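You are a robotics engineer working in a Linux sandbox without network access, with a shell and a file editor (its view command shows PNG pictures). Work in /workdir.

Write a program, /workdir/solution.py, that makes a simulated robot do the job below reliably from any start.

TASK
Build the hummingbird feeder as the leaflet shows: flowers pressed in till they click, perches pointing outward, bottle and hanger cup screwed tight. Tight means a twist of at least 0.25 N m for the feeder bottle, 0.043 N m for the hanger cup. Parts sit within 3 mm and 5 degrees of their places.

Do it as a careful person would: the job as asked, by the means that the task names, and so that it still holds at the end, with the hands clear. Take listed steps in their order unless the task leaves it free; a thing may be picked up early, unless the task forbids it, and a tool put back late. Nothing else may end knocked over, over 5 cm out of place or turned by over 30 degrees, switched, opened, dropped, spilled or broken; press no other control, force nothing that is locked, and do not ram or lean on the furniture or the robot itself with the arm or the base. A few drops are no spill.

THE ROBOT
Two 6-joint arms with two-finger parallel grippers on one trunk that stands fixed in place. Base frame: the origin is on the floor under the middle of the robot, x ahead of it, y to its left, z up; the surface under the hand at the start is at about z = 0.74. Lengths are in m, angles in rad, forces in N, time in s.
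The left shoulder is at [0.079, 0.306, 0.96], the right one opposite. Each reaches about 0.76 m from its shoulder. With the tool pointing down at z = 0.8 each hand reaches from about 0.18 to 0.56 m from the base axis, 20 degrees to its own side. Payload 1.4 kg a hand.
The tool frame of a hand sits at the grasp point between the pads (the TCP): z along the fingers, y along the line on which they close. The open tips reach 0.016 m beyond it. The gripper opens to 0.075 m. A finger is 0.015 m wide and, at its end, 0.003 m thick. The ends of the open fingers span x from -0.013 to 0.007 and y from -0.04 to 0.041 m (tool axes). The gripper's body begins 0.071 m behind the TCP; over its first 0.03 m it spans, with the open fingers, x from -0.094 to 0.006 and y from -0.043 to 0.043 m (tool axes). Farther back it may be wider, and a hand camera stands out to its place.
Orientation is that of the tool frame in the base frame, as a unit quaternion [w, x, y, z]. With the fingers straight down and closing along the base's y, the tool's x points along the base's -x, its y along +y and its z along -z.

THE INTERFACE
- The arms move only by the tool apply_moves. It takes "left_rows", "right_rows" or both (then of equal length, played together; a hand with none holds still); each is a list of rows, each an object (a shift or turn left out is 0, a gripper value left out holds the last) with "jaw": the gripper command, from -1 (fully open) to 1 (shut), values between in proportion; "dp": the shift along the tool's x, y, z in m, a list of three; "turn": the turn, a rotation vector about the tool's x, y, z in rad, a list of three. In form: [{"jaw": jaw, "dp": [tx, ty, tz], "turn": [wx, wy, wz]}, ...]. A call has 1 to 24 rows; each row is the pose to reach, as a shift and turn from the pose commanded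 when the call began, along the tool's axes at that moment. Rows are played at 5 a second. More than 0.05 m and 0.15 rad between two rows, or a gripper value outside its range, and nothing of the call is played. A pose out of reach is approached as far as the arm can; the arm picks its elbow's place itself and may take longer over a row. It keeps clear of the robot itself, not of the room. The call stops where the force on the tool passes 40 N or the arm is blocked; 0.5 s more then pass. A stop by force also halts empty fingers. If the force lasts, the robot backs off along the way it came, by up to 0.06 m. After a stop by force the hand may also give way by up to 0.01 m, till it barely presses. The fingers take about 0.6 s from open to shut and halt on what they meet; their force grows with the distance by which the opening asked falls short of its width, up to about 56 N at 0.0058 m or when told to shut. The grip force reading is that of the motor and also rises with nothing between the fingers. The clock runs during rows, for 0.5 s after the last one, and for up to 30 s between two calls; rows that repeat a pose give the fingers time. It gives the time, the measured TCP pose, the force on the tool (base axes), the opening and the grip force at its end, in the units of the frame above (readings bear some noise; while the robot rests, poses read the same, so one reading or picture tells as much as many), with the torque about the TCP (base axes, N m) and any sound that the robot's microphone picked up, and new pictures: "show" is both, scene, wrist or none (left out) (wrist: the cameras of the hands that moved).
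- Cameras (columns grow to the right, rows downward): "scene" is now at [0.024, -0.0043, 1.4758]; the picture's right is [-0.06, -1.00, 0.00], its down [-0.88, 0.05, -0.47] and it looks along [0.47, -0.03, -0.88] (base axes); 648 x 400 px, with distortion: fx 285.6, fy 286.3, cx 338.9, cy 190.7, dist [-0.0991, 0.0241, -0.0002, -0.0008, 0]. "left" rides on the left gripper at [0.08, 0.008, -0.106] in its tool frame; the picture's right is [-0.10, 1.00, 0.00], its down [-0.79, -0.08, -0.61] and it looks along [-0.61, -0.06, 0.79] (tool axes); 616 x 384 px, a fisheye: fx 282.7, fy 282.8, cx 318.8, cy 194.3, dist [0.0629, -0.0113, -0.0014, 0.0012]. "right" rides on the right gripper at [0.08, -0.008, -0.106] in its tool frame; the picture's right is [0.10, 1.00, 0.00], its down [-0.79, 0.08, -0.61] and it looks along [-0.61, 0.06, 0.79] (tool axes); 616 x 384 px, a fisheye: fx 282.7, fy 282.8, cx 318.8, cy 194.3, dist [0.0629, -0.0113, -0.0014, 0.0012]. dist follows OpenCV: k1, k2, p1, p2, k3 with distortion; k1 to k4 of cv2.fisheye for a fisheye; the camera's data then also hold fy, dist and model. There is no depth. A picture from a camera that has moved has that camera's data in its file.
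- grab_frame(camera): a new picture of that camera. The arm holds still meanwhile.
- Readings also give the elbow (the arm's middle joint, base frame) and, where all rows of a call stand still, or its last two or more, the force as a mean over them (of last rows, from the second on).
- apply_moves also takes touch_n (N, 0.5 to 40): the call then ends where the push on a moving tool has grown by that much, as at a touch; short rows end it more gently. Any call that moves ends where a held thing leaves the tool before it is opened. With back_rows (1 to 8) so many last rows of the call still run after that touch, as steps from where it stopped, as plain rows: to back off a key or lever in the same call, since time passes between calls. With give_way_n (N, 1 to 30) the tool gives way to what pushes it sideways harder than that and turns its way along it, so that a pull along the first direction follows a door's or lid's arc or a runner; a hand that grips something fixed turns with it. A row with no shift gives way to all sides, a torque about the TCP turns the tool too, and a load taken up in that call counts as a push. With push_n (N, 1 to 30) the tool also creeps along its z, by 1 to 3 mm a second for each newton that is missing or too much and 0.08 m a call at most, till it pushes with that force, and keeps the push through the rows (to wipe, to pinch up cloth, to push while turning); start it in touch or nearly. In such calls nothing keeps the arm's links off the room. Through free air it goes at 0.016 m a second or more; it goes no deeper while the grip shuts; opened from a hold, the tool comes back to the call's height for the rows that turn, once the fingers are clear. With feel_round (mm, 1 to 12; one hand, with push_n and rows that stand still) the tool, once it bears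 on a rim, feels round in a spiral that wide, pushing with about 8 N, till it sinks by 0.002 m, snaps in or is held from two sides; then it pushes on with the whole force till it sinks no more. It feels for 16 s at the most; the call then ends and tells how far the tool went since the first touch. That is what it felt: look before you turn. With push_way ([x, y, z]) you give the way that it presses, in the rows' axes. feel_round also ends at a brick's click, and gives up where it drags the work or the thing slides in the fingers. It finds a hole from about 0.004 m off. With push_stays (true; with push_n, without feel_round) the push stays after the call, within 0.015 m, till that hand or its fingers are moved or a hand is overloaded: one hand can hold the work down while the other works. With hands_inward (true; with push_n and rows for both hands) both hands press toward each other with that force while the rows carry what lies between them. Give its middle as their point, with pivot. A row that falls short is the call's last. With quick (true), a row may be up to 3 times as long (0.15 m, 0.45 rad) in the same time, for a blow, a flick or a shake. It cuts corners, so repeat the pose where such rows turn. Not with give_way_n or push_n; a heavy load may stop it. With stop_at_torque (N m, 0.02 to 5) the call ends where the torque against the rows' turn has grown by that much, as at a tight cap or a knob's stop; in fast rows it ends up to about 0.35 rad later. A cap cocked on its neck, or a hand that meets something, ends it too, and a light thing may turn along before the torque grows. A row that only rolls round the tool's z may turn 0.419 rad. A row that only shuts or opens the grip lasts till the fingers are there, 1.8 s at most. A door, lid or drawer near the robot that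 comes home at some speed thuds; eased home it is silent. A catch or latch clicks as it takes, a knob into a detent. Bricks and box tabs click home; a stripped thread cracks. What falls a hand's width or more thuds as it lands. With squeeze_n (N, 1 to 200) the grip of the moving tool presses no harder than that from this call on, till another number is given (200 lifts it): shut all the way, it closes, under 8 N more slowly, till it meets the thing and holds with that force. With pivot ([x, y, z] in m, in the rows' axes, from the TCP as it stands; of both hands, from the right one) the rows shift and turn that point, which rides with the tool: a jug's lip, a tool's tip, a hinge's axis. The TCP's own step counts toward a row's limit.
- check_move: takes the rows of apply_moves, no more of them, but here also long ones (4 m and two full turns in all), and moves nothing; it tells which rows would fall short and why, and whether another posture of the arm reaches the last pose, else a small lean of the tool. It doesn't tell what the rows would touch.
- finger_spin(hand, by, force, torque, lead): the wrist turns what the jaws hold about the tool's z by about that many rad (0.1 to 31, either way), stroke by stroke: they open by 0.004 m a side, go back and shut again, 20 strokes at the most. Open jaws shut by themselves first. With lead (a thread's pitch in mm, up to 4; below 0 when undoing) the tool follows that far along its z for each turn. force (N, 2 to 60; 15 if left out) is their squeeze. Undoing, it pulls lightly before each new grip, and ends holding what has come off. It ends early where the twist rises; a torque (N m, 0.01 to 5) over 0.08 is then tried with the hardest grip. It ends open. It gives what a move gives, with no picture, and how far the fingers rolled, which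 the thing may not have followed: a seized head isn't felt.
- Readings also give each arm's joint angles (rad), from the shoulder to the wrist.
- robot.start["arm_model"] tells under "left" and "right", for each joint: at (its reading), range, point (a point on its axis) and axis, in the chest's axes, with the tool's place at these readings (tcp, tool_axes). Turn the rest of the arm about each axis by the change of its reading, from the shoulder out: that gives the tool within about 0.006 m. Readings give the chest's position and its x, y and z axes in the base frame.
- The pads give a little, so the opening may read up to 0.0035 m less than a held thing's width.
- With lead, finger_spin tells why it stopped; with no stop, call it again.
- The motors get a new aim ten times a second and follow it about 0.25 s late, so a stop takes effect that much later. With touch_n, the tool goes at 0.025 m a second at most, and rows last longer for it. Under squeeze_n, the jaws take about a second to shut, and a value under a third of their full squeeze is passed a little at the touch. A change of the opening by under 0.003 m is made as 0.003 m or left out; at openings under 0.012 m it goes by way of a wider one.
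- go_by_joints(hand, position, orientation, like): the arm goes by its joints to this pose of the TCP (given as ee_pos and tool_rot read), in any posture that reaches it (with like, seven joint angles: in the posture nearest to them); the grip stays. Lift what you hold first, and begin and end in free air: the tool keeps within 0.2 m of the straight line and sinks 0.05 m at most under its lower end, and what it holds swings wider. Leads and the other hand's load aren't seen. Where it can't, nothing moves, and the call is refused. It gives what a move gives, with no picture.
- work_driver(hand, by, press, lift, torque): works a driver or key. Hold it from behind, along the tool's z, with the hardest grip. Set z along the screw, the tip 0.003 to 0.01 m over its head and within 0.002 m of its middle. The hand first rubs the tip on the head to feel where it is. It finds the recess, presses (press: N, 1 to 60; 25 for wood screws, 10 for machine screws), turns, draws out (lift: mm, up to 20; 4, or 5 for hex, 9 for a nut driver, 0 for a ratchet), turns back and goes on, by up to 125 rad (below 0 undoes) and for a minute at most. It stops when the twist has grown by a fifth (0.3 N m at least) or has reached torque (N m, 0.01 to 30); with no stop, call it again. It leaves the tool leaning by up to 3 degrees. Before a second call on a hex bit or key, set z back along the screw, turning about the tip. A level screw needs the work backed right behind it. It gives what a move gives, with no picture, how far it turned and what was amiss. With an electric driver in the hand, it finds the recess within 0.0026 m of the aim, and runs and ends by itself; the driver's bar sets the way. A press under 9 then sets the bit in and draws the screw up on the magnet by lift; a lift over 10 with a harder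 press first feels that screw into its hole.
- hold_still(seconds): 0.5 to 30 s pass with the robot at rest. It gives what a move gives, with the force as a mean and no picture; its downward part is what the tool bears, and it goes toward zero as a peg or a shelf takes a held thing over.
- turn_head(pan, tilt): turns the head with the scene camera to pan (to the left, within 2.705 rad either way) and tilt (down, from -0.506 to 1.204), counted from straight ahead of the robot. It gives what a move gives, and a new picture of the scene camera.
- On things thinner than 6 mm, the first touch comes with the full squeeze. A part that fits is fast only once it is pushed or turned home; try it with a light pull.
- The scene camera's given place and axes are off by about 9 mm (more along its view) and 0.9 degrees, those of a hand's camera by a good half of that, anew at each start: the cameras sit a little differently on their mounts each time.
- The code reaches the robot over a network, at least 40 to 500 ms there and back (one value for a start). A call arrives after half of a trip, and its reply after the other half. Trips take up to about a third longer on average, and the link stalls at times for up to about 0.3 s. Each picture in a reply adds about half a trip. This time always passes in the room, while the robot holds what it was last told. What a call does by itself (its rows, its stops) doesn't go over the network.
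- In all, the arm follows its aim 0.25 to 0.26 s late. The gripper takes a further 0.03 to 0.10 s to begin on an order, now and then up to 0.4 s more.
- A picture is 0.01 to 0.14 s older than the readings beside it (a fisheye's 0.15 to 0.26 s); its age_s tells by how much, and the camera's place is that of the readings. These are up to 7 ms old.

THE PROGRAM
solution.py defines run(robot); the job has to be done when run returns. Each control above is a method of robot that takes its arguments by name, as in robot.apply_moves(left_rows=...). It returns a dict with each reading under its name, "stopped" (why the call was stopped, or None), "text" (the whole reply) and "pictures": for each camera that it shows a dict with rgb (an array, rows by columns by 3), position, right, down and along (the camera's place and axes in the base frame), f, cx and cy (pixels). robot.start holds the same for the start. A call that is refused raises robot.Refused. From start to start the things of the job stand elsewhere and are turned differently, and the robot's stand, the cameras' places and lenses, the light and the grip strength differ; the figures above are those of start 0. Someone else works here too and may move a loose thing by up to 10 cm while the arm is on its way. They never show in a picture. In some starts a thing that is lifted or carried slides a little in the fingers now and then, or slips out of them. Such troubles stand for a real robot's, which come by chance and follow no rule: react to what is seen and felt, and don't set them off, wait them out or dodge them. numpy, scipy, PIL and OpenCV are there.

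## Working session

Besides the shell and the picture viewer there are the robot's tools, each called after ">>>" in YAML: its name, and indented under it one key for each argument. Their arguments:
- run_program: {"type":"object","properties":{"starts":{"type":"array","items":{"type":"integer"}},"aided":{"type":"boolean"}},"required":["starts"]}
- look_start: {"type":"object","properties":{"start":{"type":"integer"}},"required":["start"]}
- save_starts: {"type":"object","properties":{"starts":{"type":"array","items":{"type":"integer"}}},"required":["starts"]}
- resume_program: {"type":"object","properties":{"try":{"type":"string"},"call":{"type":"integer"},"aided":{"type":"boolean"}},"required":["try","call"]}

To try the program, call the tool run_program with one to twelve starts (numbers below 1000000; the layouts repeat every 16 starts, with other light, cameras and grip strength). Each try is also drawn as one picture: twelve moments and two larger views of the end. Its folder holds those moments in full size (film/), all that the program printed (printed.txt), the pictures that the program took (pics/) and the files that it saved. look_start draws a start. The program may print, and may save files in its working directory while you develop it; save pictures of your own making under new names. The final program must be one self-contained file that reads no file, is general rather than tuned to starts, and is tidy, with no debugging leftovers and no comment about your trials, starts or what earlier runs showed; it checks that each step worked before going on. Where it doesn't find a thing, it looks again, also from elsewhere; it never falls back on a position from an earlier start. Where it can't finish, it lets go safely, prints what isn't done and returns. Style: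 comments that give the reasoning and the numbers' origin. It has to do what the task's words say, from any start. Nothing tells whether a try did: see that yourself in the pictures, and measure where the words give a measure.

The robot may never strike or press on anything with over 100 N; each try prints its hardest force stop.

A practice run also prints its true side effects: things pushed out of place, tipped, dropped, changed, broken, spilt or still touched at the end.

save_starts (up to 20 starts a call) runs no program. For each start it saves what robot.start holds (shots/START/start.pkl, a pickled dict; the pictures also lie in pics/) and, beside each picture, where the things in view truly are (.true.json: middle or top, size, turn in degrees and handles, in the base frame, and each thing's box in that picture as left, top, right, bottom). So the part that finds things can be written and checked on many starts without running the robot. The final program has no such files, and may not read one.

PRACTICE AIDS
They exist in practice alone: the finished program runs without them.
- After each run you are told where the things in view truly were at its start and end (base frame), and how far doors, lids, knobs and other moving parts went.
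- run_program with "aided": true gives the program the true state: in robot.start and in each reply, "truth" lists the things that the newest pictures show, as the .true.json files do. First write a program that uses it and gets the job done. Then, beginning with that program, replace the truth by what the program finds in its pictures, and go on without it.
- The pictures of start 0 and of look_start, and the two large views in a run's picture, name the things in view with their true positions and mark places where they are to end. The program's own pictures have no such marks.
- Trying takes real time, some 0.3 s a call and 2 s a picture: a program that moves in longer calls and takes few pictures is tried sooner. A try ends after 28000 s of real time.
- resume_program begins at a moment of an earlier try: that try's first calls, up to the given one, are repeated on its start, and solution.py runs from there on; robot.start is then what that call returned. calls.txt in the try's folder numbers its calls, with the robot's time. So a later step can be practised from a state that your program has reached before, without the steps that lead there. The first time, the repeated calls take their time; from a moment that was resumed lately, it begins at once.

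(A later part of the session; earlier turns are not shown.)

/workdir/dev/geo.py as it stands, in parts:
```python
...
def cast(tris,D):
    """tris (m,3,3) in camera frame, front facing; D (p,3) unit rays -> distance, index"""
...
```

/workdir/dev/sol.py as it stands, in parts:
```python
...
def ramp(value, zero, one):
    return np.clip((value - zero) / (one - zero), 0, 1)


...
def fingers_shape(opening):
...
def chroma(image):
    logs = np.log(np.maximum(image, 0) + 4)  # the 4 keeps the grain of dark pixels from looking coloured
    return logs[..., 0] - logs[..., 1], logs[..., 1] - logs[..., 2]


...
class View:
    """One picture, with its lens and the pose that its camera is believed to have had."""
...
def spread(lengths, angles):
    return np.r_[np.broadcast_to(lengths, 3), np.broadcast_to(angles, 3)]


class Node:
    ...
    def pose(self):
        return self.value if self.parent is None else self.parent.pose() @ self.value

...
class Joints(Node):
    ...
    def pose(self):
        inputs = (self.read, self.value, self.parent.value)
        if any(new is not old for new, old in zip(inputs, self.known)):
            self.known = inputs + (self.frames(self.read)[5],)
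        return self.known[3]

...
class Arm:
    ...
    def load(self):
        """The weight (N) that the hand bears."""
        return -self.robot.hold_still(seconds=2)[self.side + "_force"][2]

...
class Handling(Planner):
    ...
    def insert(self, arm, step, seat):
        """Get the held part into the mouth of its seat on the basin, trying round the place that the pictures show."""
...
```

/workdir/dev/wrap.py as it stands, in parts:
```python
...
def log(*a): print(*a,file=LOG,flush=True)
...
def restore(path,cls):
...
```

```bash
cd /workdir/dev; cat src/88_screwing.py src/90_job.py; cat wrap.py
```

```text
# ---------------------------------------------------------------- screwing

# Nothing but the table's friction holds the basin: it turns along at about 0.025 N m for each N that the hand
# pushes down.  So the push sets the twist, and no thread can be overdone.
RUNNING_PUSH = 7
SEATED = 0.1  # N m over the free-running twist: half of what that push allows, and four times the reading's noise
CHUNK, NUDGE = 22.5 * DEG, 9 * DEG  # the turns between two readings while the part runs down, and once it is seated


class Screwing(Sliding):
    """The hand turns about the thread's true axis, which the robot's own spin would miss by some degrees."""

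    def on_axis(self, headings, height):
        """Hand poses straight over the basin's middle, at a height over its foot."""
        basin = self.basin.pose()
        return basin @ shift(z=height) @ turn(Z, headings - heading(basin)) @ DOWN

    def height_of(self, arm):
        return (inverse(self.basin.pose()) @ arm.pose())[2, 3]

    def sweep(self, arm, height):
        """How far the hand can turn from where it is: clockwise, and back."""
        angles = np.arange(-48, 49) * 5 * DEG
        postures = arm.solve(self.on_axis(heading(arm.pose() @ DOWN) + angles, height))
        good = self.hand_clearance(arm, postures[:, None], np.full(len(angles), FULL_OPENING), self.family(self.basin)) > 5 * MM
        good[48] = True
        breaks = np.cumsum(~good)
        run = angles[good & (breaks == breaks[48])]
        return -run[0], run[-1]

    def swing(self, arm, angle, height):
        """The postures for a turn on the axis, clockwise, at up to 0.13 rad a row."""
        headings = heading(arm.pose() @ DOWN) - angle * eased(int(abs(angle) / 0.09) + 2)
        return arm.solve_near(self.on_axis(headings, height))

    def turn_down(self, arm, angle, push):
        """Turn the gripped part while pushing it down; gives how far the hand has turned."""
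        before, postures = arm.pose(), self.swing(arm, angle, self.height_of(arm))
        aims = arm.leading(postures) + arm.winding(np.vstack([postures, postures[-1:]]), before[:3, 3], -push * Z)
        arm.play(arm.spaced(aims))
        return to_twist(inverse(before) @ arm.pose())[5]

    def regrip(self, arm, thing, step):
        """Open, turn back as far as the arm can, and shut again."""
        thread, width = step.thread, arm.span
        arm.relax()
        arm.set_jaw(width + 20 * MM)
        back = (self.sweep(arm, thread.grip)[1] + 1e-6) // thread.facet * thread.facet
        if back == 0:
            raise Failed(f"the {arm.side} arm has no room to turn the {thing.kind.name}")
        goal = heading(arm.pose() @ DOWN) + back
        arm.follow(self.swing(arm, -back, thread.grip))
        self.observe(arm.view(), self.basin)
        arm.settle(np.eye(4), self.on_axis(goal, thread.grip), FOR_GRIP)
        self.close_on(arm, thing, width)

    def screw(self, arm, thing, step):
        """Run a part down its thread, which has caught as it was set on, and tighten it.

        Tells whether that took about as many turns as the thread has.
        """
        thread, twists, firm, room = step.thread, [0.03] * 5, 0, None
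        while thing.turned < (thread.turns + 1.5) * 2 * np.pi:
            # Past the thread's length the basin must be turning along unfelt, on a slick spot.
            push = thread.pushes[firm - 1] if firm else RUNNING_PUSH * (1 + ramp(thing.turned / (2 * np.pi) - thread.turns, 0.1, 0.4))
            if room is None:
                room = self.sweep(arm, self.height_of(arm))[0]
                arm.press(arm.pose()[:3, 3], -push * Z)
            if room < NUDGE:
                self.regrip(arm, thing, step)
                room = None
                continue
            angle = min(room, NUDGE if firm else CHUNK)
            if firm:
                arm.set_jaw(0, squeeze_n=thread.squeeze)
                arm.press(arm.pose()[:3, 3], -push * Z)
            turned, room = self.turn_down(arm, angle, push), room - angle
            if not arm.gripping():
                raise Failed(f"the {thing.kind.name} has slipped out of the fingers")
            rise = arm.twist - np.median(twists)
            if firm and rise > thread.twist:
                thing.loosen(spread((0, 0, thread.pitch * thread.turns / 3), 0))
                return thing.turned > 0.75 * thread.turns * 2 * np.pi
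            firm = firm + 1 if rise > SEATED else 0
            if firm > len(thread.pushes):
                break
            if not firm:
                twists.append(arm.twist)
                thing.turned += turned
                height = thread.pitch * max(thread.turns - thing.turned / (2 * np.pi), 0)
                pose = self.basin.pose() @ step.seats[0] @ shift(z=height) @ turn(Z, heading(thing.value) - turned)
                thing.put(self.basin, pose, step.play, SLACK_MOUNTED)
        raise Failed(f"the {thing.kind.name} does not get tight")


# ---------------------------------------------------------------- the job

# One part to mount.  seats: its poses on the basin that are all the same place.  mouth: the height over the seat at
# which the two first meet.  inside: a height that it only gets to in its hole.  play: how freely it then sits.
# pushes (N): they rise till it clicks, if it is to click.
Step = namedtuple("Step", "name kind seats mouth inside play pushes clicks thread", defaults=((), False, None))
# turns, pitch: from where it catches to its seat.  grip: the hand's height over the table.  facet: the turn between
# equal grips.  twist (N m): what is asked, and twice the reading's noise.  pushes, squeeze (N): for tightening.
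Thread = namedtuple("Thread", "turns pitch grip facet twist pushes squeeze")

SNUG = spread(0.25 * MM, 0.015)
COVER_STEPS = [Step("cover", COVER, shift(z=0.026) @ turn(Z, THIRDS), 0.0126, 0.0035,
                    spread((0.6 * MM, 0.6 * MM, 0.2 * MM), (0.003, 0.003, 0.015)), [6])]
FLOWER_STEPS = [Step(f"flower {k + 1}", FLOWER, turn(Z, angle) @ shift(TUBE_CIRCLE * MM, 0, 0.0195) @ turn(Z, circle(12)),
                     0.0127, 0.007, SNUG, [8, 13, 18, 23, 28, 35], True) for k, angle in enumerate(THIRDS)]
PERCH_STEPS = [Step(f"perch {k + 1}", PERCH, seat[None], 0.018, 0.009, SNUG, [8, 14]) for k, seat in enumerate(PERCH_SEATS)]
BOTTLE_STEPS = [Step("bottle", BOTTLE, shift(z=0.0228) @ turn(Z, circle(12)), 0.0158, 0.0133, spread(0.3 * MM, 0.005),
                     thread=Thread(2.5, 4.3 * MM, 0.135, 45 * DEG, 0.25 + 0.07, [18, 21, 24, 27], 200))]
CUP_STEPS = [Step("hanger cup", CUP, shift(z=0.1588) @ turn(Z, circle(12)), 0.011, 0.008, SNUG,
                  thread=Thread(3, 1.5 * MM, 0.19, 5 * DEG, 0.043 + 0.07, [7, 9, 11], 20))]
# In the leaflet's order, each with how near to a shoulder the basin should stand, and whether it needs room round it.
STAGES = [(COVER_STEPS, 0.48, False), (FLOWER_STEPS, 0.41, True), (PERCH_STEPS, 0.39, True), (BOTTLE_STEPS, 0.41, True), (CUP_STEPS, 0.41, True)]
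STEPS = [step for steps, _, _ in STAGES for step in steps]


class Job(Screwing):
    def __init__(self, robot):
        super().__init__(robot)
        self.done, self.doubted = {}, set()

    def loose(self, kind):
        return [thing for thing in self.things if thing.kind is kind and thing not in self.done.values()]

    def off_seat(self, thing, step):
        """How a part lies from the nearest of a step's seats: how far aside, how much higher, how much turned."""
        pose = inverse(self.basin.pose()) @ thing.pose()
        miss = inverse(step.seats[angle_between(step.seats, pose).argmin()]) @ pose
        any_turn = len(step.seats) > 3
        return np.linalg.norm(miss[:2, 3]), miss[2, 3], np.arccos(min(miss[2, 2], 1)) if any_turn else angle_between(miss, np.eye(4))

    def in_mouth(self, thing, step):
        aside, height, angle = self.off_seat(thing, step)
        return thing.known and thing.kind is step.kind and aside < 3.5 * MM and height < step.inside and angle < 12 * DEG

    def in_place(self, thing, step):
        aside, height, angle = self.off_seat(thing, step)
        return np.hypot(aside, height) < 3 * MM and angle < 5 * DEG

    def anchor(self):
        """Mounted parts sit at their seats, but for their play: a cover that has shifted must not mislead."""
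        for step in STEPS:
            thing = self.done.get(step.name)
            if thing:
                seat = step.seats[angle_between(step.seats, thing.value).argmin()]
                if len(step.seats) > 3:
                    seat = seat @ turn(Z, heading(inverse(seat) @ thing.value))
                thing.put(self.basin, self.basin.pose() @ seat, step.play, SLACK_MOUNTED)
        self.basin.loosen(spread(1 * MM, (0.002, 0.002, 0.02)))

    def leave_on_basin(self, arm, thing):
        """From now on a mishap must not lift the part: the basin would come along."""
        thing.put(self.basin, thing.pose(), spread(1.5 * MM, 0.04), SLACK_MOUNTED)
        arm.held = None

    def recover(self):
        """After a mishap: empty hands, clear of everything, and lost parts marked as such."""
        for arm in self.arms:
            if arm.held and not arm.gripping():
                arm.held.lose()
                arm.held = None
            elif arm.held and any(self.in_mouth(arm.held, step) for step in STEPS):
                self.leave_on_basin(arm, arm.held)
        for arm in sorted(self.arms, key=lambda arm: arm.held is not None):
            if arm.held:
                if self.room(arm, arm.q[None])[0] < 0.5 * ROOM:
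                    self.move_clear(arm, ((0, LIFT), (BACK / 2, LIFT / 2), (0, LIFT / 3)))
                self.lay_down(arm)
            else:
                if arm.jaw == 0:
                    self.open_up(arm)
                if self.room(arm, arm.q[None])[0] < 0.5 * ROOM:
                    self.back_off(arm)

    def fetch(self, steps):
        """Get a part for one of these steps into a hand; gives that arm."""
        things = self.loose(steps[0].kind)
        goals = self.goals(things[0], np.concatenate([step.seats for step in steps]))
        for attempt in range(5):
            pick = self.plan([thing for thing in things if thing.known], goals)
            if pick is None:
                break
            try:
                self.take(pick)
                return pick.arm
            except (Changed, Blocked):
                self.recover()
            except Failed:
                if pick.thing.parent is None:
                    pick.thing.lose()
                raise
        raise Failed(f"there is no way to take and mount a {steps[0].kind.name}")

    def set_in(self, steps):
        """Get the fingers on a part that is in the mouth of a seat; gives the arm, the part and the step."""
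        self.left.heard = self.right.heard = ""
        for thing, step in ((thing, step) for step in steps for thing in self.loose(step.kind)):
            if self.in_mouth(thing, step):  # left there by a mishap
                for pick in self.all_picks([thing]):
                    if thing.kind.grips.mounts[pick.index]:
                        self.grasp(pick)
                        return pick.arm, thing, step
                raise Failed(f"no hand gets at the {thing.kind.name} in its seat")
        thing = self.fetch(steps).held
        for attempt in range(3):
            arm, seat = self.bring(thing, np.concatenate([step.seats for step in steps]))
            step = min(steps, key=lambda step: np.linalg.norm(step.seats[0, :3, 3] - seat[:3, 3]))
            self.anchor()
            try:
                self.insert(arm, step, seat)
                thing.turned = 0.0
                return arm, thing, step
            except Changed:
                pass
        raise Failed("the basin does not stay in its place")

    def press_home(self, arm, thing, step):
        """Tells whether the part has clicked."""
        arm.glide(shift(z=-max(self.off_seat(thing, step)[1], 0)) @ arm.pose(), 0.003)
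        for push in step.pushes:
            if "snap" in arm.heard:
                break
            if push > thing.kind.squeeze:  # the pads hold about as much as they squeeze
                arm.set_jaw(0, squeeze_n=50)
            arm.press(thing.middle(), -push * Z)
        return "snap" in arm.heard

    def behold(self, thing, watchers):
        """Look at a part on the basin, from other sides if need be; tells whether it was seen."""
        ways = []
        while self.watch(watchers, thing) != {self.basin, thing}:
            if len(ways) == 3:
                return False
            watchers = [self.nearer(thing.middle())]
            self.post(watchers[0], thing.middle(), ways, without=[thing])
            ways.append(unit(thing.middle() - watchers[0].camera.pose()[:3, 3]))
        return True

    def mount(self, steps):
        arm, thing, step = self.set_in(steps)
        self.leave_on_basin(arm, thing)
        # The aims lead far ahead of a pushing hand, and the robot would refuse those that come near its other arm.
        self.park(self.other(arm))
        fast = self.screw(arm, thing, step) if step.thread else self.press_home(arm, thing, step)
        self.open_up(arm)
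        self.back_off(arm)
        seen = self.behold(thing, [arm])
        if not fast:  # a click, or the twist at the thread's end, tells more than any picture
            if not seen:
                thing.lose()
            if not seen or not self.in_place(thing, step):
                raise Failed(f"the {thing.kind.name} is not on its seat")
            if step.clicks and step.name not in self.doubted:
                self.doubted.add(step.name)
                raise Failed(f"the {thing.kind.name} has not clicked")
        self.done[step.name] = thing

    def work_through(self, steps, reach, apron):
        """These steps, in any order among themselves."""
        mishaps, ready = 0, False
        while True:
            left = [step for step in steps if step.name not in self.done]
            if not left:
                return
            try:
                if not ready:
                    self.recover()
                    self.search([thing for thing in self.things if mishaps == 0 and not self.done or thing.kind.colour != BOARD])
                    self.bring_near(reach, apron)
                    ready = True
                self.mount(left)
            except Failed as mishap:
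                print(f"Trying again: {mishap}.")
                mishaps, ready = mishaps + 1, False
                if mishaps == 10:
                    raise

    def check_perches(self):
        """They alone sit loosely, so they may have come out since."""
        self.anchor()
        for step in PERCH_STEPS:
            thing = self.done[step.name]
            if not self.behold(thing, []):
                thing.lose()
            if not thing.known or not self.in_place(thing, step):
                del self.done[step.name]

    def build(self):
        self.calibrate()
        for stage in STAGES:
            self.work_through(*stage)
        self.check_perches()
        self.work_through(*STAGES[2])

    def stand_clear(self):
        for _ in range(3):
            try:
                self.recover()
                return self.park(*self.arms)
            except Failed as mishap:
                print(f"Trying again: {mishap}.")


def run(robot):
    job = Job(robot)
    try:
        job.build()
    except Failed as mishap:
        print(f"Giving up: {mishap}.")
    job.stand_clear()
    undone = [step.name for step in STEPS if step.name not in job.done]
    print("Not done: " + ", ".join(undone) + "." if undone else "The feeder is built.")
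"""dev wrapper: logging, overlays, checkpoints"""
import sys,os,time,pickle,traceback,importlib
sys.path.insert(0,'/workdir/dev')
import build, numpy as np, cv2
import sol
from sol import *
np.set_printoptions(precision=3,suppress=True,linewidth=200)
LOG=open('log.txt','a')
TIM=open('times.txt','a')
def log(*a): print(*a,file=LOG,flush=True)
class Proxy:
    def __init__(s,r): s.r=r;s.n=0;s.start=r.start;s.Refused=r.Refused;s.last=r.start;s.t=0
    def __getattr__(s,k):
        f=getattr(s.r,k)
        def g(**kw):
            s.n+=1;t0=time.time();ts=s.t
            try: r=f(**kw)
            except s.r.Refused as e:
                log(f'[{s.n}] REFUSED',k,e);raise
            if 'time_s' in r: s.t=r['time_s'];s.last=r
            print(s.n,k,len(kw.get('left_rows',kw.get('right_rows',()))),'%.2f %.2f %.1f'%(s.t-ts,time.time()-t0,t0),'/'.join(reversed([fr.name for fr in traceback.extract_stack() if fr.filename.endswith('sol.py')])),file=TIM,flush=True)
            extra=[l for l in r.get('text','').split('\n') if l and not l.startswith(('time_s','left_','right_','stops so far','chest','head pan','left joints','right joints'))]
            if k!='grab_frame' and not (k=='check_move' and 'short' not in r['text']) and (extra or r.get('stopped')): log(f'[{s.n}] {k}:',' | '.join(extra)[:400])
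            return r
        return g
P=None;JOB=None
def overlay(view,bodies_own,others,z=None,size=330):
    U=[view.project(view.outline(sh,p,others+bodies_own)[0]) for sh,p in bodies_own]
    U=np.vstack(U)
    if len(U)<3: U=np.array([[0,0],[600,380.]])
    c=(U.min(0)+U.max(0))/2;h=max(np.ptp(U,axis=0).max()/2+14,25);z=size/2/h
    M=np.array([[z,0,size/2-z*c[0]],[0,z,size/2-z*c[1]]])
    im=cv2.warpAffine(np.clip(view.image*1.25,0,255).astype(np.uint8)[:,:,::-1],M,(size,size),flags=cv2.INTER_CUBIC)
    for p in (U@M[:,:2].T+M[:,2]).round().astype(int): cv2.circle(im,tuple(p.tolist()),0,(255,255,0),2 if z>2.5 else 1)
    return im
def save(name,im,text=''):
    os.makedirs('ov',exist_ok=True);cv2.putText(im,f'{name} {text}',(3,12),0,.42,(255,255,255),1);cv2.imwrite(f'ov/{name}.jpg',im)
def nm(t): return t.kind.name.split()[-1 if t.kind is CUP else 0]+(str(JOB.things.index(t)) if t.kind in(FLOWER,PERCH) else 'B' if t.kind.colour==BOARD else '')
def ps(M): return '(%.1f %.1f %.1f | yaw %.1f tilt %.1f)'%(*(M[:3,3]*1e3-[0,0,740]),np.degrees(np.arctan2(M[1,0],M[0,0])),np.degrees(np.arccos(np.clip(M[2,2],-1,1))))
def tw(t): return '[%.1f %.1f %.1f mm %.1f %.1f %.1f deg]'%(*(t[:3]*1e3),*np.degrees(t[3:]))
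FITS=[]
_fi=Fit.__init__
def fi(s,*a): _fi(s,*a);FITS.append(s)
Fit.__init__=fi
def cam(view): return 'S' if view.camera is JOB.head else 'L' if view.camera is JOB.left.camera else 'R'
_ob=Scene.observe
def ob(s,view,thing,reach=0.13):
    FITS.clear();before=inverse(view.camera.pose())@thing.pose();v0=thing.value;t=time.time()
    ok=_ob(s,view,thing,reach)
    after=inverse(view.camera.pose())@thing.pose();d=to_twist(inverse(before)@after)
    sup=' '.join('%.2f'%f.support for f in FITS)
    log(f'[{P.n}] obs {cam(view)} {nm(thing)} {"ok" if ok else "NO"} sup {sup} n {FITS[0].count[1]:.0f} rel {tw(d)} own {np.linalg.norm(v0[:3,3]-thing.value[:3,3])*1e3:.1f} {time.time()-t:.1f}s')
    if reach or not ok:
        fam=s.family(thing);save(f'{P.n:04d}{cam(view)}_{nm(thing)}',overlay(view,[(m.shape,m.pose()) for m in fam],s.bodies(fam)),('ok ' if ok else 'NO ')+'%.2f'%max(f.support for f in FITS))
    return ok
Scene.observe=ob
_sf=Scene.see_fingers
def sf(s,arm,view):
    FITS.clear();b=arm.camera.value;ok=_sf(s,arm,view)
    log(f'[{P.n}] fingers {cam(view)} sup {max(f.support for f in FITS):.2f} cam {tw(to_twist(inverse(b)@arm.camera.value))}')
    save(f'{P.n:04d}{cam(view)}_fingers',overlay(view,[(fingers_shape(arm.width),arm.pose())],[]));return ok
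Scene.see_fingers=sf
J=[]
_ju=Scene.judge
def ju(s,*a):
    r=_ju(s,*a);J.append(r[0]);return r
Scene.judge=ju
_id=Scene.identify
def idn(s,views,place,things):
    J.clear();t=time.time();th=_id(s,views,place,things)
    log(f'[{P.n}] IDENT at {place[:2]} ->',nm(th)+ps(th.pose()) if th else None,np.round(sorted(J)[::-1][:6],2),f'{time.time()-t:.1f}s')
    for k,v in enumerate(views):
        if th: save(f'{P.n:04d}id{k}_{nm(th)}',overlay(v,[(th.shape,th.pose())],s.bodies([th])),'%.2f'%max(J))
        else: save(f'{P.n:04d}id{k}_none',overlay(v,[(things[0].shape,shift(*place))],[]),'%.2f'%max(J))
    return th
Scene.identify=idn
REC=open('rec.pkl','ab')
_up=Scene.update
def up(s,view,nodes,fit):
    if view.camera is not s.head:
        arm=s.left if view.camera is s.left.camera else s.right;own=adjoint(fit.measured[0]);H=own.T@fit.terms[0][0]@own
        pickle.dump(dict(n=P.n,side=arm.side,q=arm.q,aim=arm.aim,play=arm.joints.play,width=arm.width,thing=nm(nodes[0]) if isinstance(nodes[0],Thing) else 'fingers',
            rel=inverse(view.pose)@fit.pose,H=H,sup=fit.support,world=fit.pose,mount=arm.camera.value,parent=nodes[0].parent is not None),REC);REC.flush()
    _up(s,view,nodes,fit)
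Scene.update=up
_F=Failed.__init__
def finit(s,*a):
    _F(s,*a);log(f'[{P.n if P else 0}] FAILED',*a)
    if JOB is not None and isinstance(P,Proxy): os.makedirs('ck',exist_ok=True);dump()
def dump(): Pk(open(f'ck/{P.n}.pkl','wb')).dump({k:v for k,v in JOB.__dict__.items() if k not in('calibrate','choices')})
Failed.__init__=finit
class Pk(pickle.Pickler):
    def persistent_id(s,o):
        if isinstance(o,Proxy): return 'robot'
        return IDS.get(id(o))
class Un(pickle.Unpickler):
    def persistent_load(s,k): return P if k=='robot' else OBJ[k]
OBJ={k:v for k,v in vars(sol).items() if isinstance(v,Kind) or k.startswith('SLACK')}
OBJ.update({f'B{i}':b for i,b in enumerate(BOARDS)});OBJ.update({k+'.shape':v.shape for k,v in list(OBJ.items()) if isinstance(v,Kind)})
IDS={id(v):k for k,v in OBJ.items()}
def checkpoint(tag):
    os.makedirs('ck',exist_ok=True);dump();log(f'[{P.n}] CHECKPOINT {tag} t={P.t:.0f} cpu={time.process_time():.0f}')
def restore(path,cls):
    global JOB
    JOB=cls.__new__(cls);JOB.__dict__.update(Un(open(path,'rb')).load())
    for t in JOB.things: t.failed=[f for f in getattr(t,'failed',[]) if isinstance(f,Pick)]
    for a in JOB.arms:
        if not hasattr(a,"force"): a.force=np.zeros(3);a.twist=0.
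        if not hasattr(a,"grip"): a.grip=None
    if not hasattr(JOB,'doubted'): JOB.doubted=set()
    for t in JOB.things: t.turned=getattr(t,'turned',0.)
    return JOB
def begin(robot,cls,resume=None):
    global P,JOB
    P=Proxy(robot)
    if resume:
        P.n=int(os.path.basename(resume)[:-4]);return restore(resume,cls)
    JOB=cls(P);return JOB
def state():
    for t in JOB.things:
        if t.known: log('  ',nm(t),ps(t.pose()),'mid',t.middle())
        else: log('  ',nm(t),'unknown')

_se=Arm.settle
def se(s,held,target,allowed,tries=4):
    n=P.n;m0=to_twist(inverse(s.pose()@held)@target);ok=_se(s,held,target,allowed,tries)
    ok=abs(to_twist(inverse(s.pose()@held)@target)/allowed).max()<1
    log(f'[{P.n}] settle {s.side[0]} {"ok" if ok else "NO"} {P.n-n} {tw(m0)} -> {tw(to_twist(inverse(s.pose()@held)@target))}');return ok
Arm.settle=se
def traced(cls,name,before=None,after=None):
    f=getattr(cls,name)
    def g(s,*a,**k):
        if before: log(f'[{P.n}] >{name}',before(s,*a,**k))
        r=f(s,*a,**k)
        if after: log(f'[{P.n}] <{name}',after(s,r,*a,**k))
        return r
    setattr(cls,name,g)
def gr(t,k):
    g=t.kind.grips;return f'k{k} w{g.widths[k]*1e3:.0f} at {g.poses[k][:3,3]*1e3} z {g.poses[k][:3,2]}'
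traced(Handling,'grasp',lambda s,p:f'{p.arm.side} {nm(p.thing)} {ps(p.thing.pose())} {gr(p.thing,p.index)} open {p.opening*1e3:.0f} tilt {np.degrees(np.arccos(-(p.thing.pose()@p.grip)[2,2])):.0f} c {p.cost:.1f}')
traced(Handling,'take',None,lambda s,r,p:(checkpoint('held0'),f'width {p.arm.width*1e3:.1f} grip off {tw(to_twist(p.thing.value@p.grip))}')[1])
traced(Handling,'hand_over',lambda s,a,k,p:f'{a.side} {gr(a.held,k)} at {ps(a.read_pose(p))}',lambda s,r,a,k,p:f'width {s.other(a).width*1e3:.1f} grip off {tw(to_twist(s.other(a).held.value@s.other(a).held.kind.grips.poses[k]))}')
traced(Handling,'insert',lambda s,a,step,seat:f'{a.side} seat {seat[:3,3]*1e3} basin {ps(s.basin.pose())}')
traced(Handling,'watch',None,lambda s,r,arms,t:f'{len(r)}/{len(arms)} in base {ps(shift(z=.74)@inverse(s.basin.pose())@t.pose())} sd {tw(np.sqrt(np.abs(np.diag(s.doubt(t,s.basin)))))} F {arms and arms[0].force[2]}')
traced(Arm,'press',None,lambda s,r,p,f:f'{f} z {s.pose()[2,3]*1e3-740:.1f} F {P.last[s.side+"_force"]} w {s.width*1e3:.1f}')
FR=open('fr.pkl','ab')
_pl=Arm.play
def pl(s,aims,**o):
    q0,a0=s.q,s.aim
    try: _pl(s,aims,**o)
    finally: pickle.dump(dict(n=P.n,side=s.side,q0=q0,a0=a0,aims=np.array(aims),q=s.q,held=s.held and s.held.kind.name,F=P.last[s.side+'_force'],M=P.last[s.side+'_moment']),FR);FR.flush()
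Arm.play=pl
traced(Handling,'lay_down',lambda s,a:f'{a.side} {nm(a.held)}')
traced(Job,'mount',None,lambda s,r,st:checkpoint('mounted '+list(s.done)[-1]))
traced(Job,'fetch',None,lambda s,r,st:checkpoint('held '+nm(r.held)))
traced(Sliding,'plan_slide',None,lambda s,r,reach,ap:f'{ps(s.basin.pose())} unease {s.unease(s.basin.pose()[None],reach,ap)[0]:.1f} edge {s.edge:.3f} '+(f'-> {ps(r[1][-1])} {s.unease(r[1][-1:],reach,ap)[0]:.1f}' if r else 'none'))

traced(Arm,'take_aim',lambda s:f'{s.side} lag {((s.aim-s.q-s.lead(0))*1e3).round(0)} F {s.force}')
traced(Arm,'load',None,lambda s,r:f'{r}')
traced(Screwing,'sweep',None,lambda s,r,a,h:f'{np.degrees(r)} at {h*1e3:.1f}')
traced(Screwing,'turn_down',None,lambda s,r,a,ang,push:f'{np.degrees(ang):.0f} -> {np.degrees(r):.1f} push {push:.0f} z {s.height_of(a)*1e3:.1f} F {a.force} Mz {a.twist} w {a.width*1e3:.1f}')
traced(Screwing,'screw',lambda s,a,t,st:(checkpoint('screw '+nm(t)),f'{a.side} basin {ps(s.basin.pose())}')[1],lambda s,r,a,t,st:f'{r} turned {np.degrees(t.turned):.0f}')
traced(Job,'work_through',lambda s,st,*a:(checkpoint('stage '+st[0].name),'')[1])
traced(Planner,'plan',None,lambda s,r,*a:'' if r else 'NONE')
_ip=Job.in_place
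def ip(s,t,st):
    a,h,g=s.off_seat(t,st);log(f'[{P.n}] in_place {st.name} aside {a*1e3:.1f} height {h*1e3:.1f} angle {np.degrees(g):.1f}');return _ip(s,t,st)
Job.in_place=ip
def full(robot,ck=None,first=None):
    t0=time.time();job=begin(robot,Job,ck)
    try:
        try:
            if first: first(job)
            if ck: job.calibrate=lambda:None
            job.build()
        except Failed as m: print('Giving up',m)
        job.__dict__.pop('calibrate',None)
        job.stand_clear()
    except Exception:
        log(traceback.format_exc());print('EXC')
    state();print('undone',[s.name for s in STEPS if s.name not in job.done],f'real {time.time()-t0:.0f} cpu {time.process_time():.0f}')

traced(Handling,'plunge',None,lambda s,r,a,st,seat:f'aim {(seat[:3,3]*1e3).round(1)} at {(s.over(a.held,seat)*1e3).round(1)} mouth {st.mouth*1e3:.1f} F {a.force}')
```

```bash
cd /workdir; ls runs | tail -20; ls runs/037_start50 | head -20; ls runs/037_start50/pics | head -30; grep fingers runs/037_start50/log.txt | head -30; cat dev/t7.py; cat tmp/w1.py; cat dev/ed.py; df -h /workdir | tail -1
```

```text
032_start11
033_start11
034_start11
035_start32
036_start33
036_start34
037_start48
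037_start49
037_start50
037_start51
037_start52
037_start54
038_start48
039_start48
040_start48
041_start48
042_start49
043_start49
044_start49
045_start49
calls.txt
ck
film
film.png
fr.pkl
log.txt
ov
pics
printed.txt
rec.pkl
solution.py
times.txt
000_left.json
000_left.png
000_right.json
000_right.png
000_scene.json
000_scene.png
001_scene.json
001_scene.png
008_scene.json
008_scene.png
013_left.json
013_left.png
018_left.json
018_left.png
023_left.json
023_left.png
028_left.json
028_left.png
033_left.json
033_left.png
042_right.json
042_right.png
047_right.json
047_right.png
052_right.json
052_right.png
056_right.json
056_right.png
061_right.json
061_right.png
[11] fingers L sup 0.67 cam [1.1 -0.7 9.4 mm -0.6 0.6 -0.1 deg]
[15] fingers L sup 0.75 cam [0.9 -0.4 0.1 mm -0.2 -0.3 0.1 deg]
[19] fingers L sup 0.69 cam [-0.1 -0.1 -0.1 mm -0.0 0.0 -0.0 deg]
[34] fingers R sup 0.87 cam [-0.3 -5.6 -2.5 mm -0.3 0.0 0.7 deg]
[38] fingers R sup 0.52 cam [0.0 0.0 0.0 mm 0.0 0.0 0.0 deg]
[42] fingers R sup 0.53 cam [0.0 0.0 0.0 mm 0.0 0.0 0.0 deg]
[45] fingers R sup 0.55 cam [0.0 0.0 0.0 mm 0.0 0.0 0.0 deg]
[49] fingers R sup 0.47 cam [0.0 0.0 0.0 mm 0.0 0.0 0.0 deg]
[52] fingers R sup 0.45 cam [0.0 0.0 0.0 mm 0.0 0.0 0.0 deg]
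[55] fingers R sup 0.42 cam [0.0 0.0 0.0 mm 0.0 0.0 0.0 deg]
[59] fingers R sup 0.51 cam [0.0 0.0 0.0 mm 0.0 0.0 0.0 deg]
[62] fingers R sup 0.50 cam [0.0 0.0 0.0 mm 0.0 0.0 0.0 deg]
[66] fingers R sup 0.47 cam [0.0 0.0 0.0 mm 0.0 0.0 0.0 deg]
[69] fingers R sup 0.43 cam [0.0 0.0 0.0 mm 0.0 0.0 0.0 deg]
[72] fingers R sup 0.47 cam [0.0 0.0 0.0 mm 0.0 0.0 0.0 deg]
[72] FAILED the right camera does not make out the basin and its own fingers
from wrap import *
import wrap,glob,types
wrap.P=types.SimpleNamespace(n=0,t=0)
def why(job,th):
    g=th.kind.grips;print(nm(th),ps(th.pose()),'mid',th.middle())
    for arm in job.arms:
        poses=th.pose()@g.poses
        Q=arm.solve(np.concatenate([along(poses,[0,.012,BACK]),(shift(z=LIFT)@poses)[:,None]],1));lw=leeway(Q).min(-1);out=[]
        for k in np.flatnonzero(lw>-.0):
            op=min(g.widths[k]+.009,.075);c,r=arm_spheres(arm.joints.frames(Q[k]),op)
            cl=job.clearance(c,r,[th],.02).min();rf=from_refusal(arm,Q[k],op).min(-1)
            out.append((min(rf,cl),rf,cl,lw[k],k))
        for _,rf,cl,l,k in sorted(out,reverse=True)[:4]: print('  ',arm.side,'deck %.0f clear %.1f lee %.2f'%(rf*1e3,cl*1e3,l),gr(th,k),'tool z',poses[k][:3,2],'x',poses[k][:3,0])
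if __name__=='__main__':
  for f in sys.argv[1:]:
    job=restore(f,Job);job.wary=.008;print(f,'edge',job.edge)
    for th in job.things[1:10]:
        if th.parent is None and th.known:
            n=[len(job.all_picks([th],l*DEG)) for l in (0,5,-5)]
            print(nm(th),n,end='; ')
            if not sum(n): print();why(job,th)
    print()
import sys; sys.path.insert(0,'/workdir/dev')
from t7 import *
for f,steps,idx in (('/workdir/runs/037_start48/ck/969.pkl',PERCH_STEPS[1:2],7),('/workdir/runs/037_start49/ck/937.pkl',CUP_STEPS,3)):
    job=restore(f,Job);th=job.things[idx]
    goals=job.goals(th,np.concatenate([s.seats for s in steps]))
    for a in job.arms:
        g=goals[a];print(a.side,np.isfinite(g).sum(),[(gr(th,k),round(g[k],1)) for k in np.argsort(g)[:3] if np.isfinite(g[k])])
    for p in job.all_picks([th])[:12]:
        t=time.time();print(p.arm.side,gr(th,p.index),round(p.cost,1),[job.onward(p.arm,th,p.grip,p.width,goals,d)[:2] for d in (1,2)],'%.1f'%(time.time()-t))
def sub(p,a,b):
    p=p if '/' in p else '/workdir/dev/'+p if p.endswith('.py') else __import__('glob').glob(f'/workdir/dev/src/{p}*')[0]
    s=open(p).read();assert s.count(a)==1,(p,s.count(a),a);open(p,'w').write(s.replace(a,b))
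def between(p,a,b,new):
    p=p if '/' in p else __import__('glob').glob(f'/workdir/dev/src/{p}*')[0]
    s=open(p).read();i=s.index(a);j=s.index(b,i+1) if b else len(s);open(p,'w').write(s[:i]+new+s[j:])
/dev/vda        252G  3.2G   79G   4% /
```

```bash
cd /workdir; cat runs/037_start50/pics/047_right.json; cat > tmp/f1.py <<'E'
import sys; sys.path.insert(0,'/workdir/dev')
from t7 import *
import json,glob
from PIL import Image
def pic(p):
    d=json.load(open(p[:-4]+'.json'));d['rgb']=np.array(Image.open(p).convert('RGB'));return d
base=sol.likeness
def variant(k):
    def lk(colour,image,cast):
        if colour!=DARK or k==0: return base(colour,image,cast)
        a,b=chroma(image);a,b=a-cast[0],b-cast[1]
        if k==1: return ramp(image.max(-1),140,70)*ramp(np.maximum(a,b),0.45,0.2)
        if k==2: return ramp(image.max(-1),140,70)*ramp(b,0.4,0.2)
        if k==3: return ramp(image.max(-1),140,70)
        if k==4: return ramp(image.max(-1),130,50)*(0.5+0.5*ramp(b,0.4,0.2))
        if k==5: return ramp(np.log(image.max(-1)+4),np.log(150),np.log(45))
    return lk
for run in sorted(glob.glob('/workdir/runs/037_*'))+sorted(glob.glob('/workdir/runs/036_*')):
    cks=sorted(glob.glob(run+'/ck/*.pkl'),key=lambda p:int(os.path.basename(p)[:-4]))
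    job=restore(cks[0],Job)
    for arm in job.arms:
        ps_=sorted(glob.glob(run+f'/pics/*_{arm.side}.png'))[1:(9 if '50' in run else 4)]
        out=[]
        for p in ps_:
            v=View(pic(p),arm.camera,arm.cast);row=[]
            for k in range(6):
                sol.likeness=variant(k)
                best=max((Fit(v,[(fingers_shape(w),np.eye(4))],[],arm.pose(),np.diag(spread(1*MM,.005)**2),(8,6,4,3,2,2)) for w in (.075,.02)),key=lambda f:f.support)
                row.append(best.support)
            out.append(row)
        print(run[-7:],arm.side,np.round(np.mean(out,0),2),np.round(np.min(out,0),2))
E
cd tmp/m; OMP_NUM_THREADS=1 python ../f1.py
```

```text
{"position": [0.597, -0.2189, 0.9024], "right": [-0.8763, -0.2934, -0.3822], "down": [-0.4422, 0.175, 0.8797], "along": [-0.1912, 0.9399, -0.283], "f": 282.7, "cx": 318.8, "cy": 194.3, "fy": 282.8, "dist": [0.0629, -0.0113, -0.0014, 0.0012], "model": "fisheye", "age_s": 0.242}start48 left [0.79 0.8  0.77 0.75 0.78 0.77] [0.73 0.73 0.73 0.72 0.7  0.7 ]
start48 right [0.77 0.78 0.78 0.78 0.8  0.81] [0.73 0.74 0.75 0.75 0.78 0.78]
start49 left [0.82 0.86 0.84 0.8  0.87 0.87] [0.75 0.79 0.79 0.75 0.8  0.79]
start49 right [0.86 0.9  0.88 0.79 0.9  0.91] [0.79 0.88 0.86 0.69 0.88 0.89]
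start50 left [0.76 0.81 0.82 0.79 0.84 0.83] [0.66 0.76 0.79 0.68 0.77 0.73]
start50 right [0.59 0.75 0.77 0.82 0.86 0.86] [0.48 0.64 0.69 0.77 0.84 0.82]
start51 left [0.81 0.88 0.87 0.71 0.88 0.83] [0.72 0.84 0.84 0.58 0.84 0.78]
start51 right [0.81 0.84 0.83 0.76 0.86 0.87] [0.67 0.81 0.78 0.66 0.83 0.83]
start52 left [0.58 0.79 0.77 0.73 0.8  0.76] [0.24 0.66 0.62 0.51 0.71 0.61]
start52 right [0.86 0.87 0.87 0.86 0.88 0.89] [0.77 0.83 0.83 0.81 0.84 0.86]
start54 left [0.72 0.81 0.8  0.81 0.84 0.83] [0.64 0.72 0.71 0.72 0.72 0.72]
start54 right [0.83 0.85 0.85 0.85 0.86 0.85] [0.77 0.78 0.77 0.78 0.8  0.78]Traceback (most recent call last):
  File "/workdir/tmp/m/../f1.py", line 20, in <module>
    job=restore(cks[0],Job)
                ~~~^^^
IndexError: list index out of range
```

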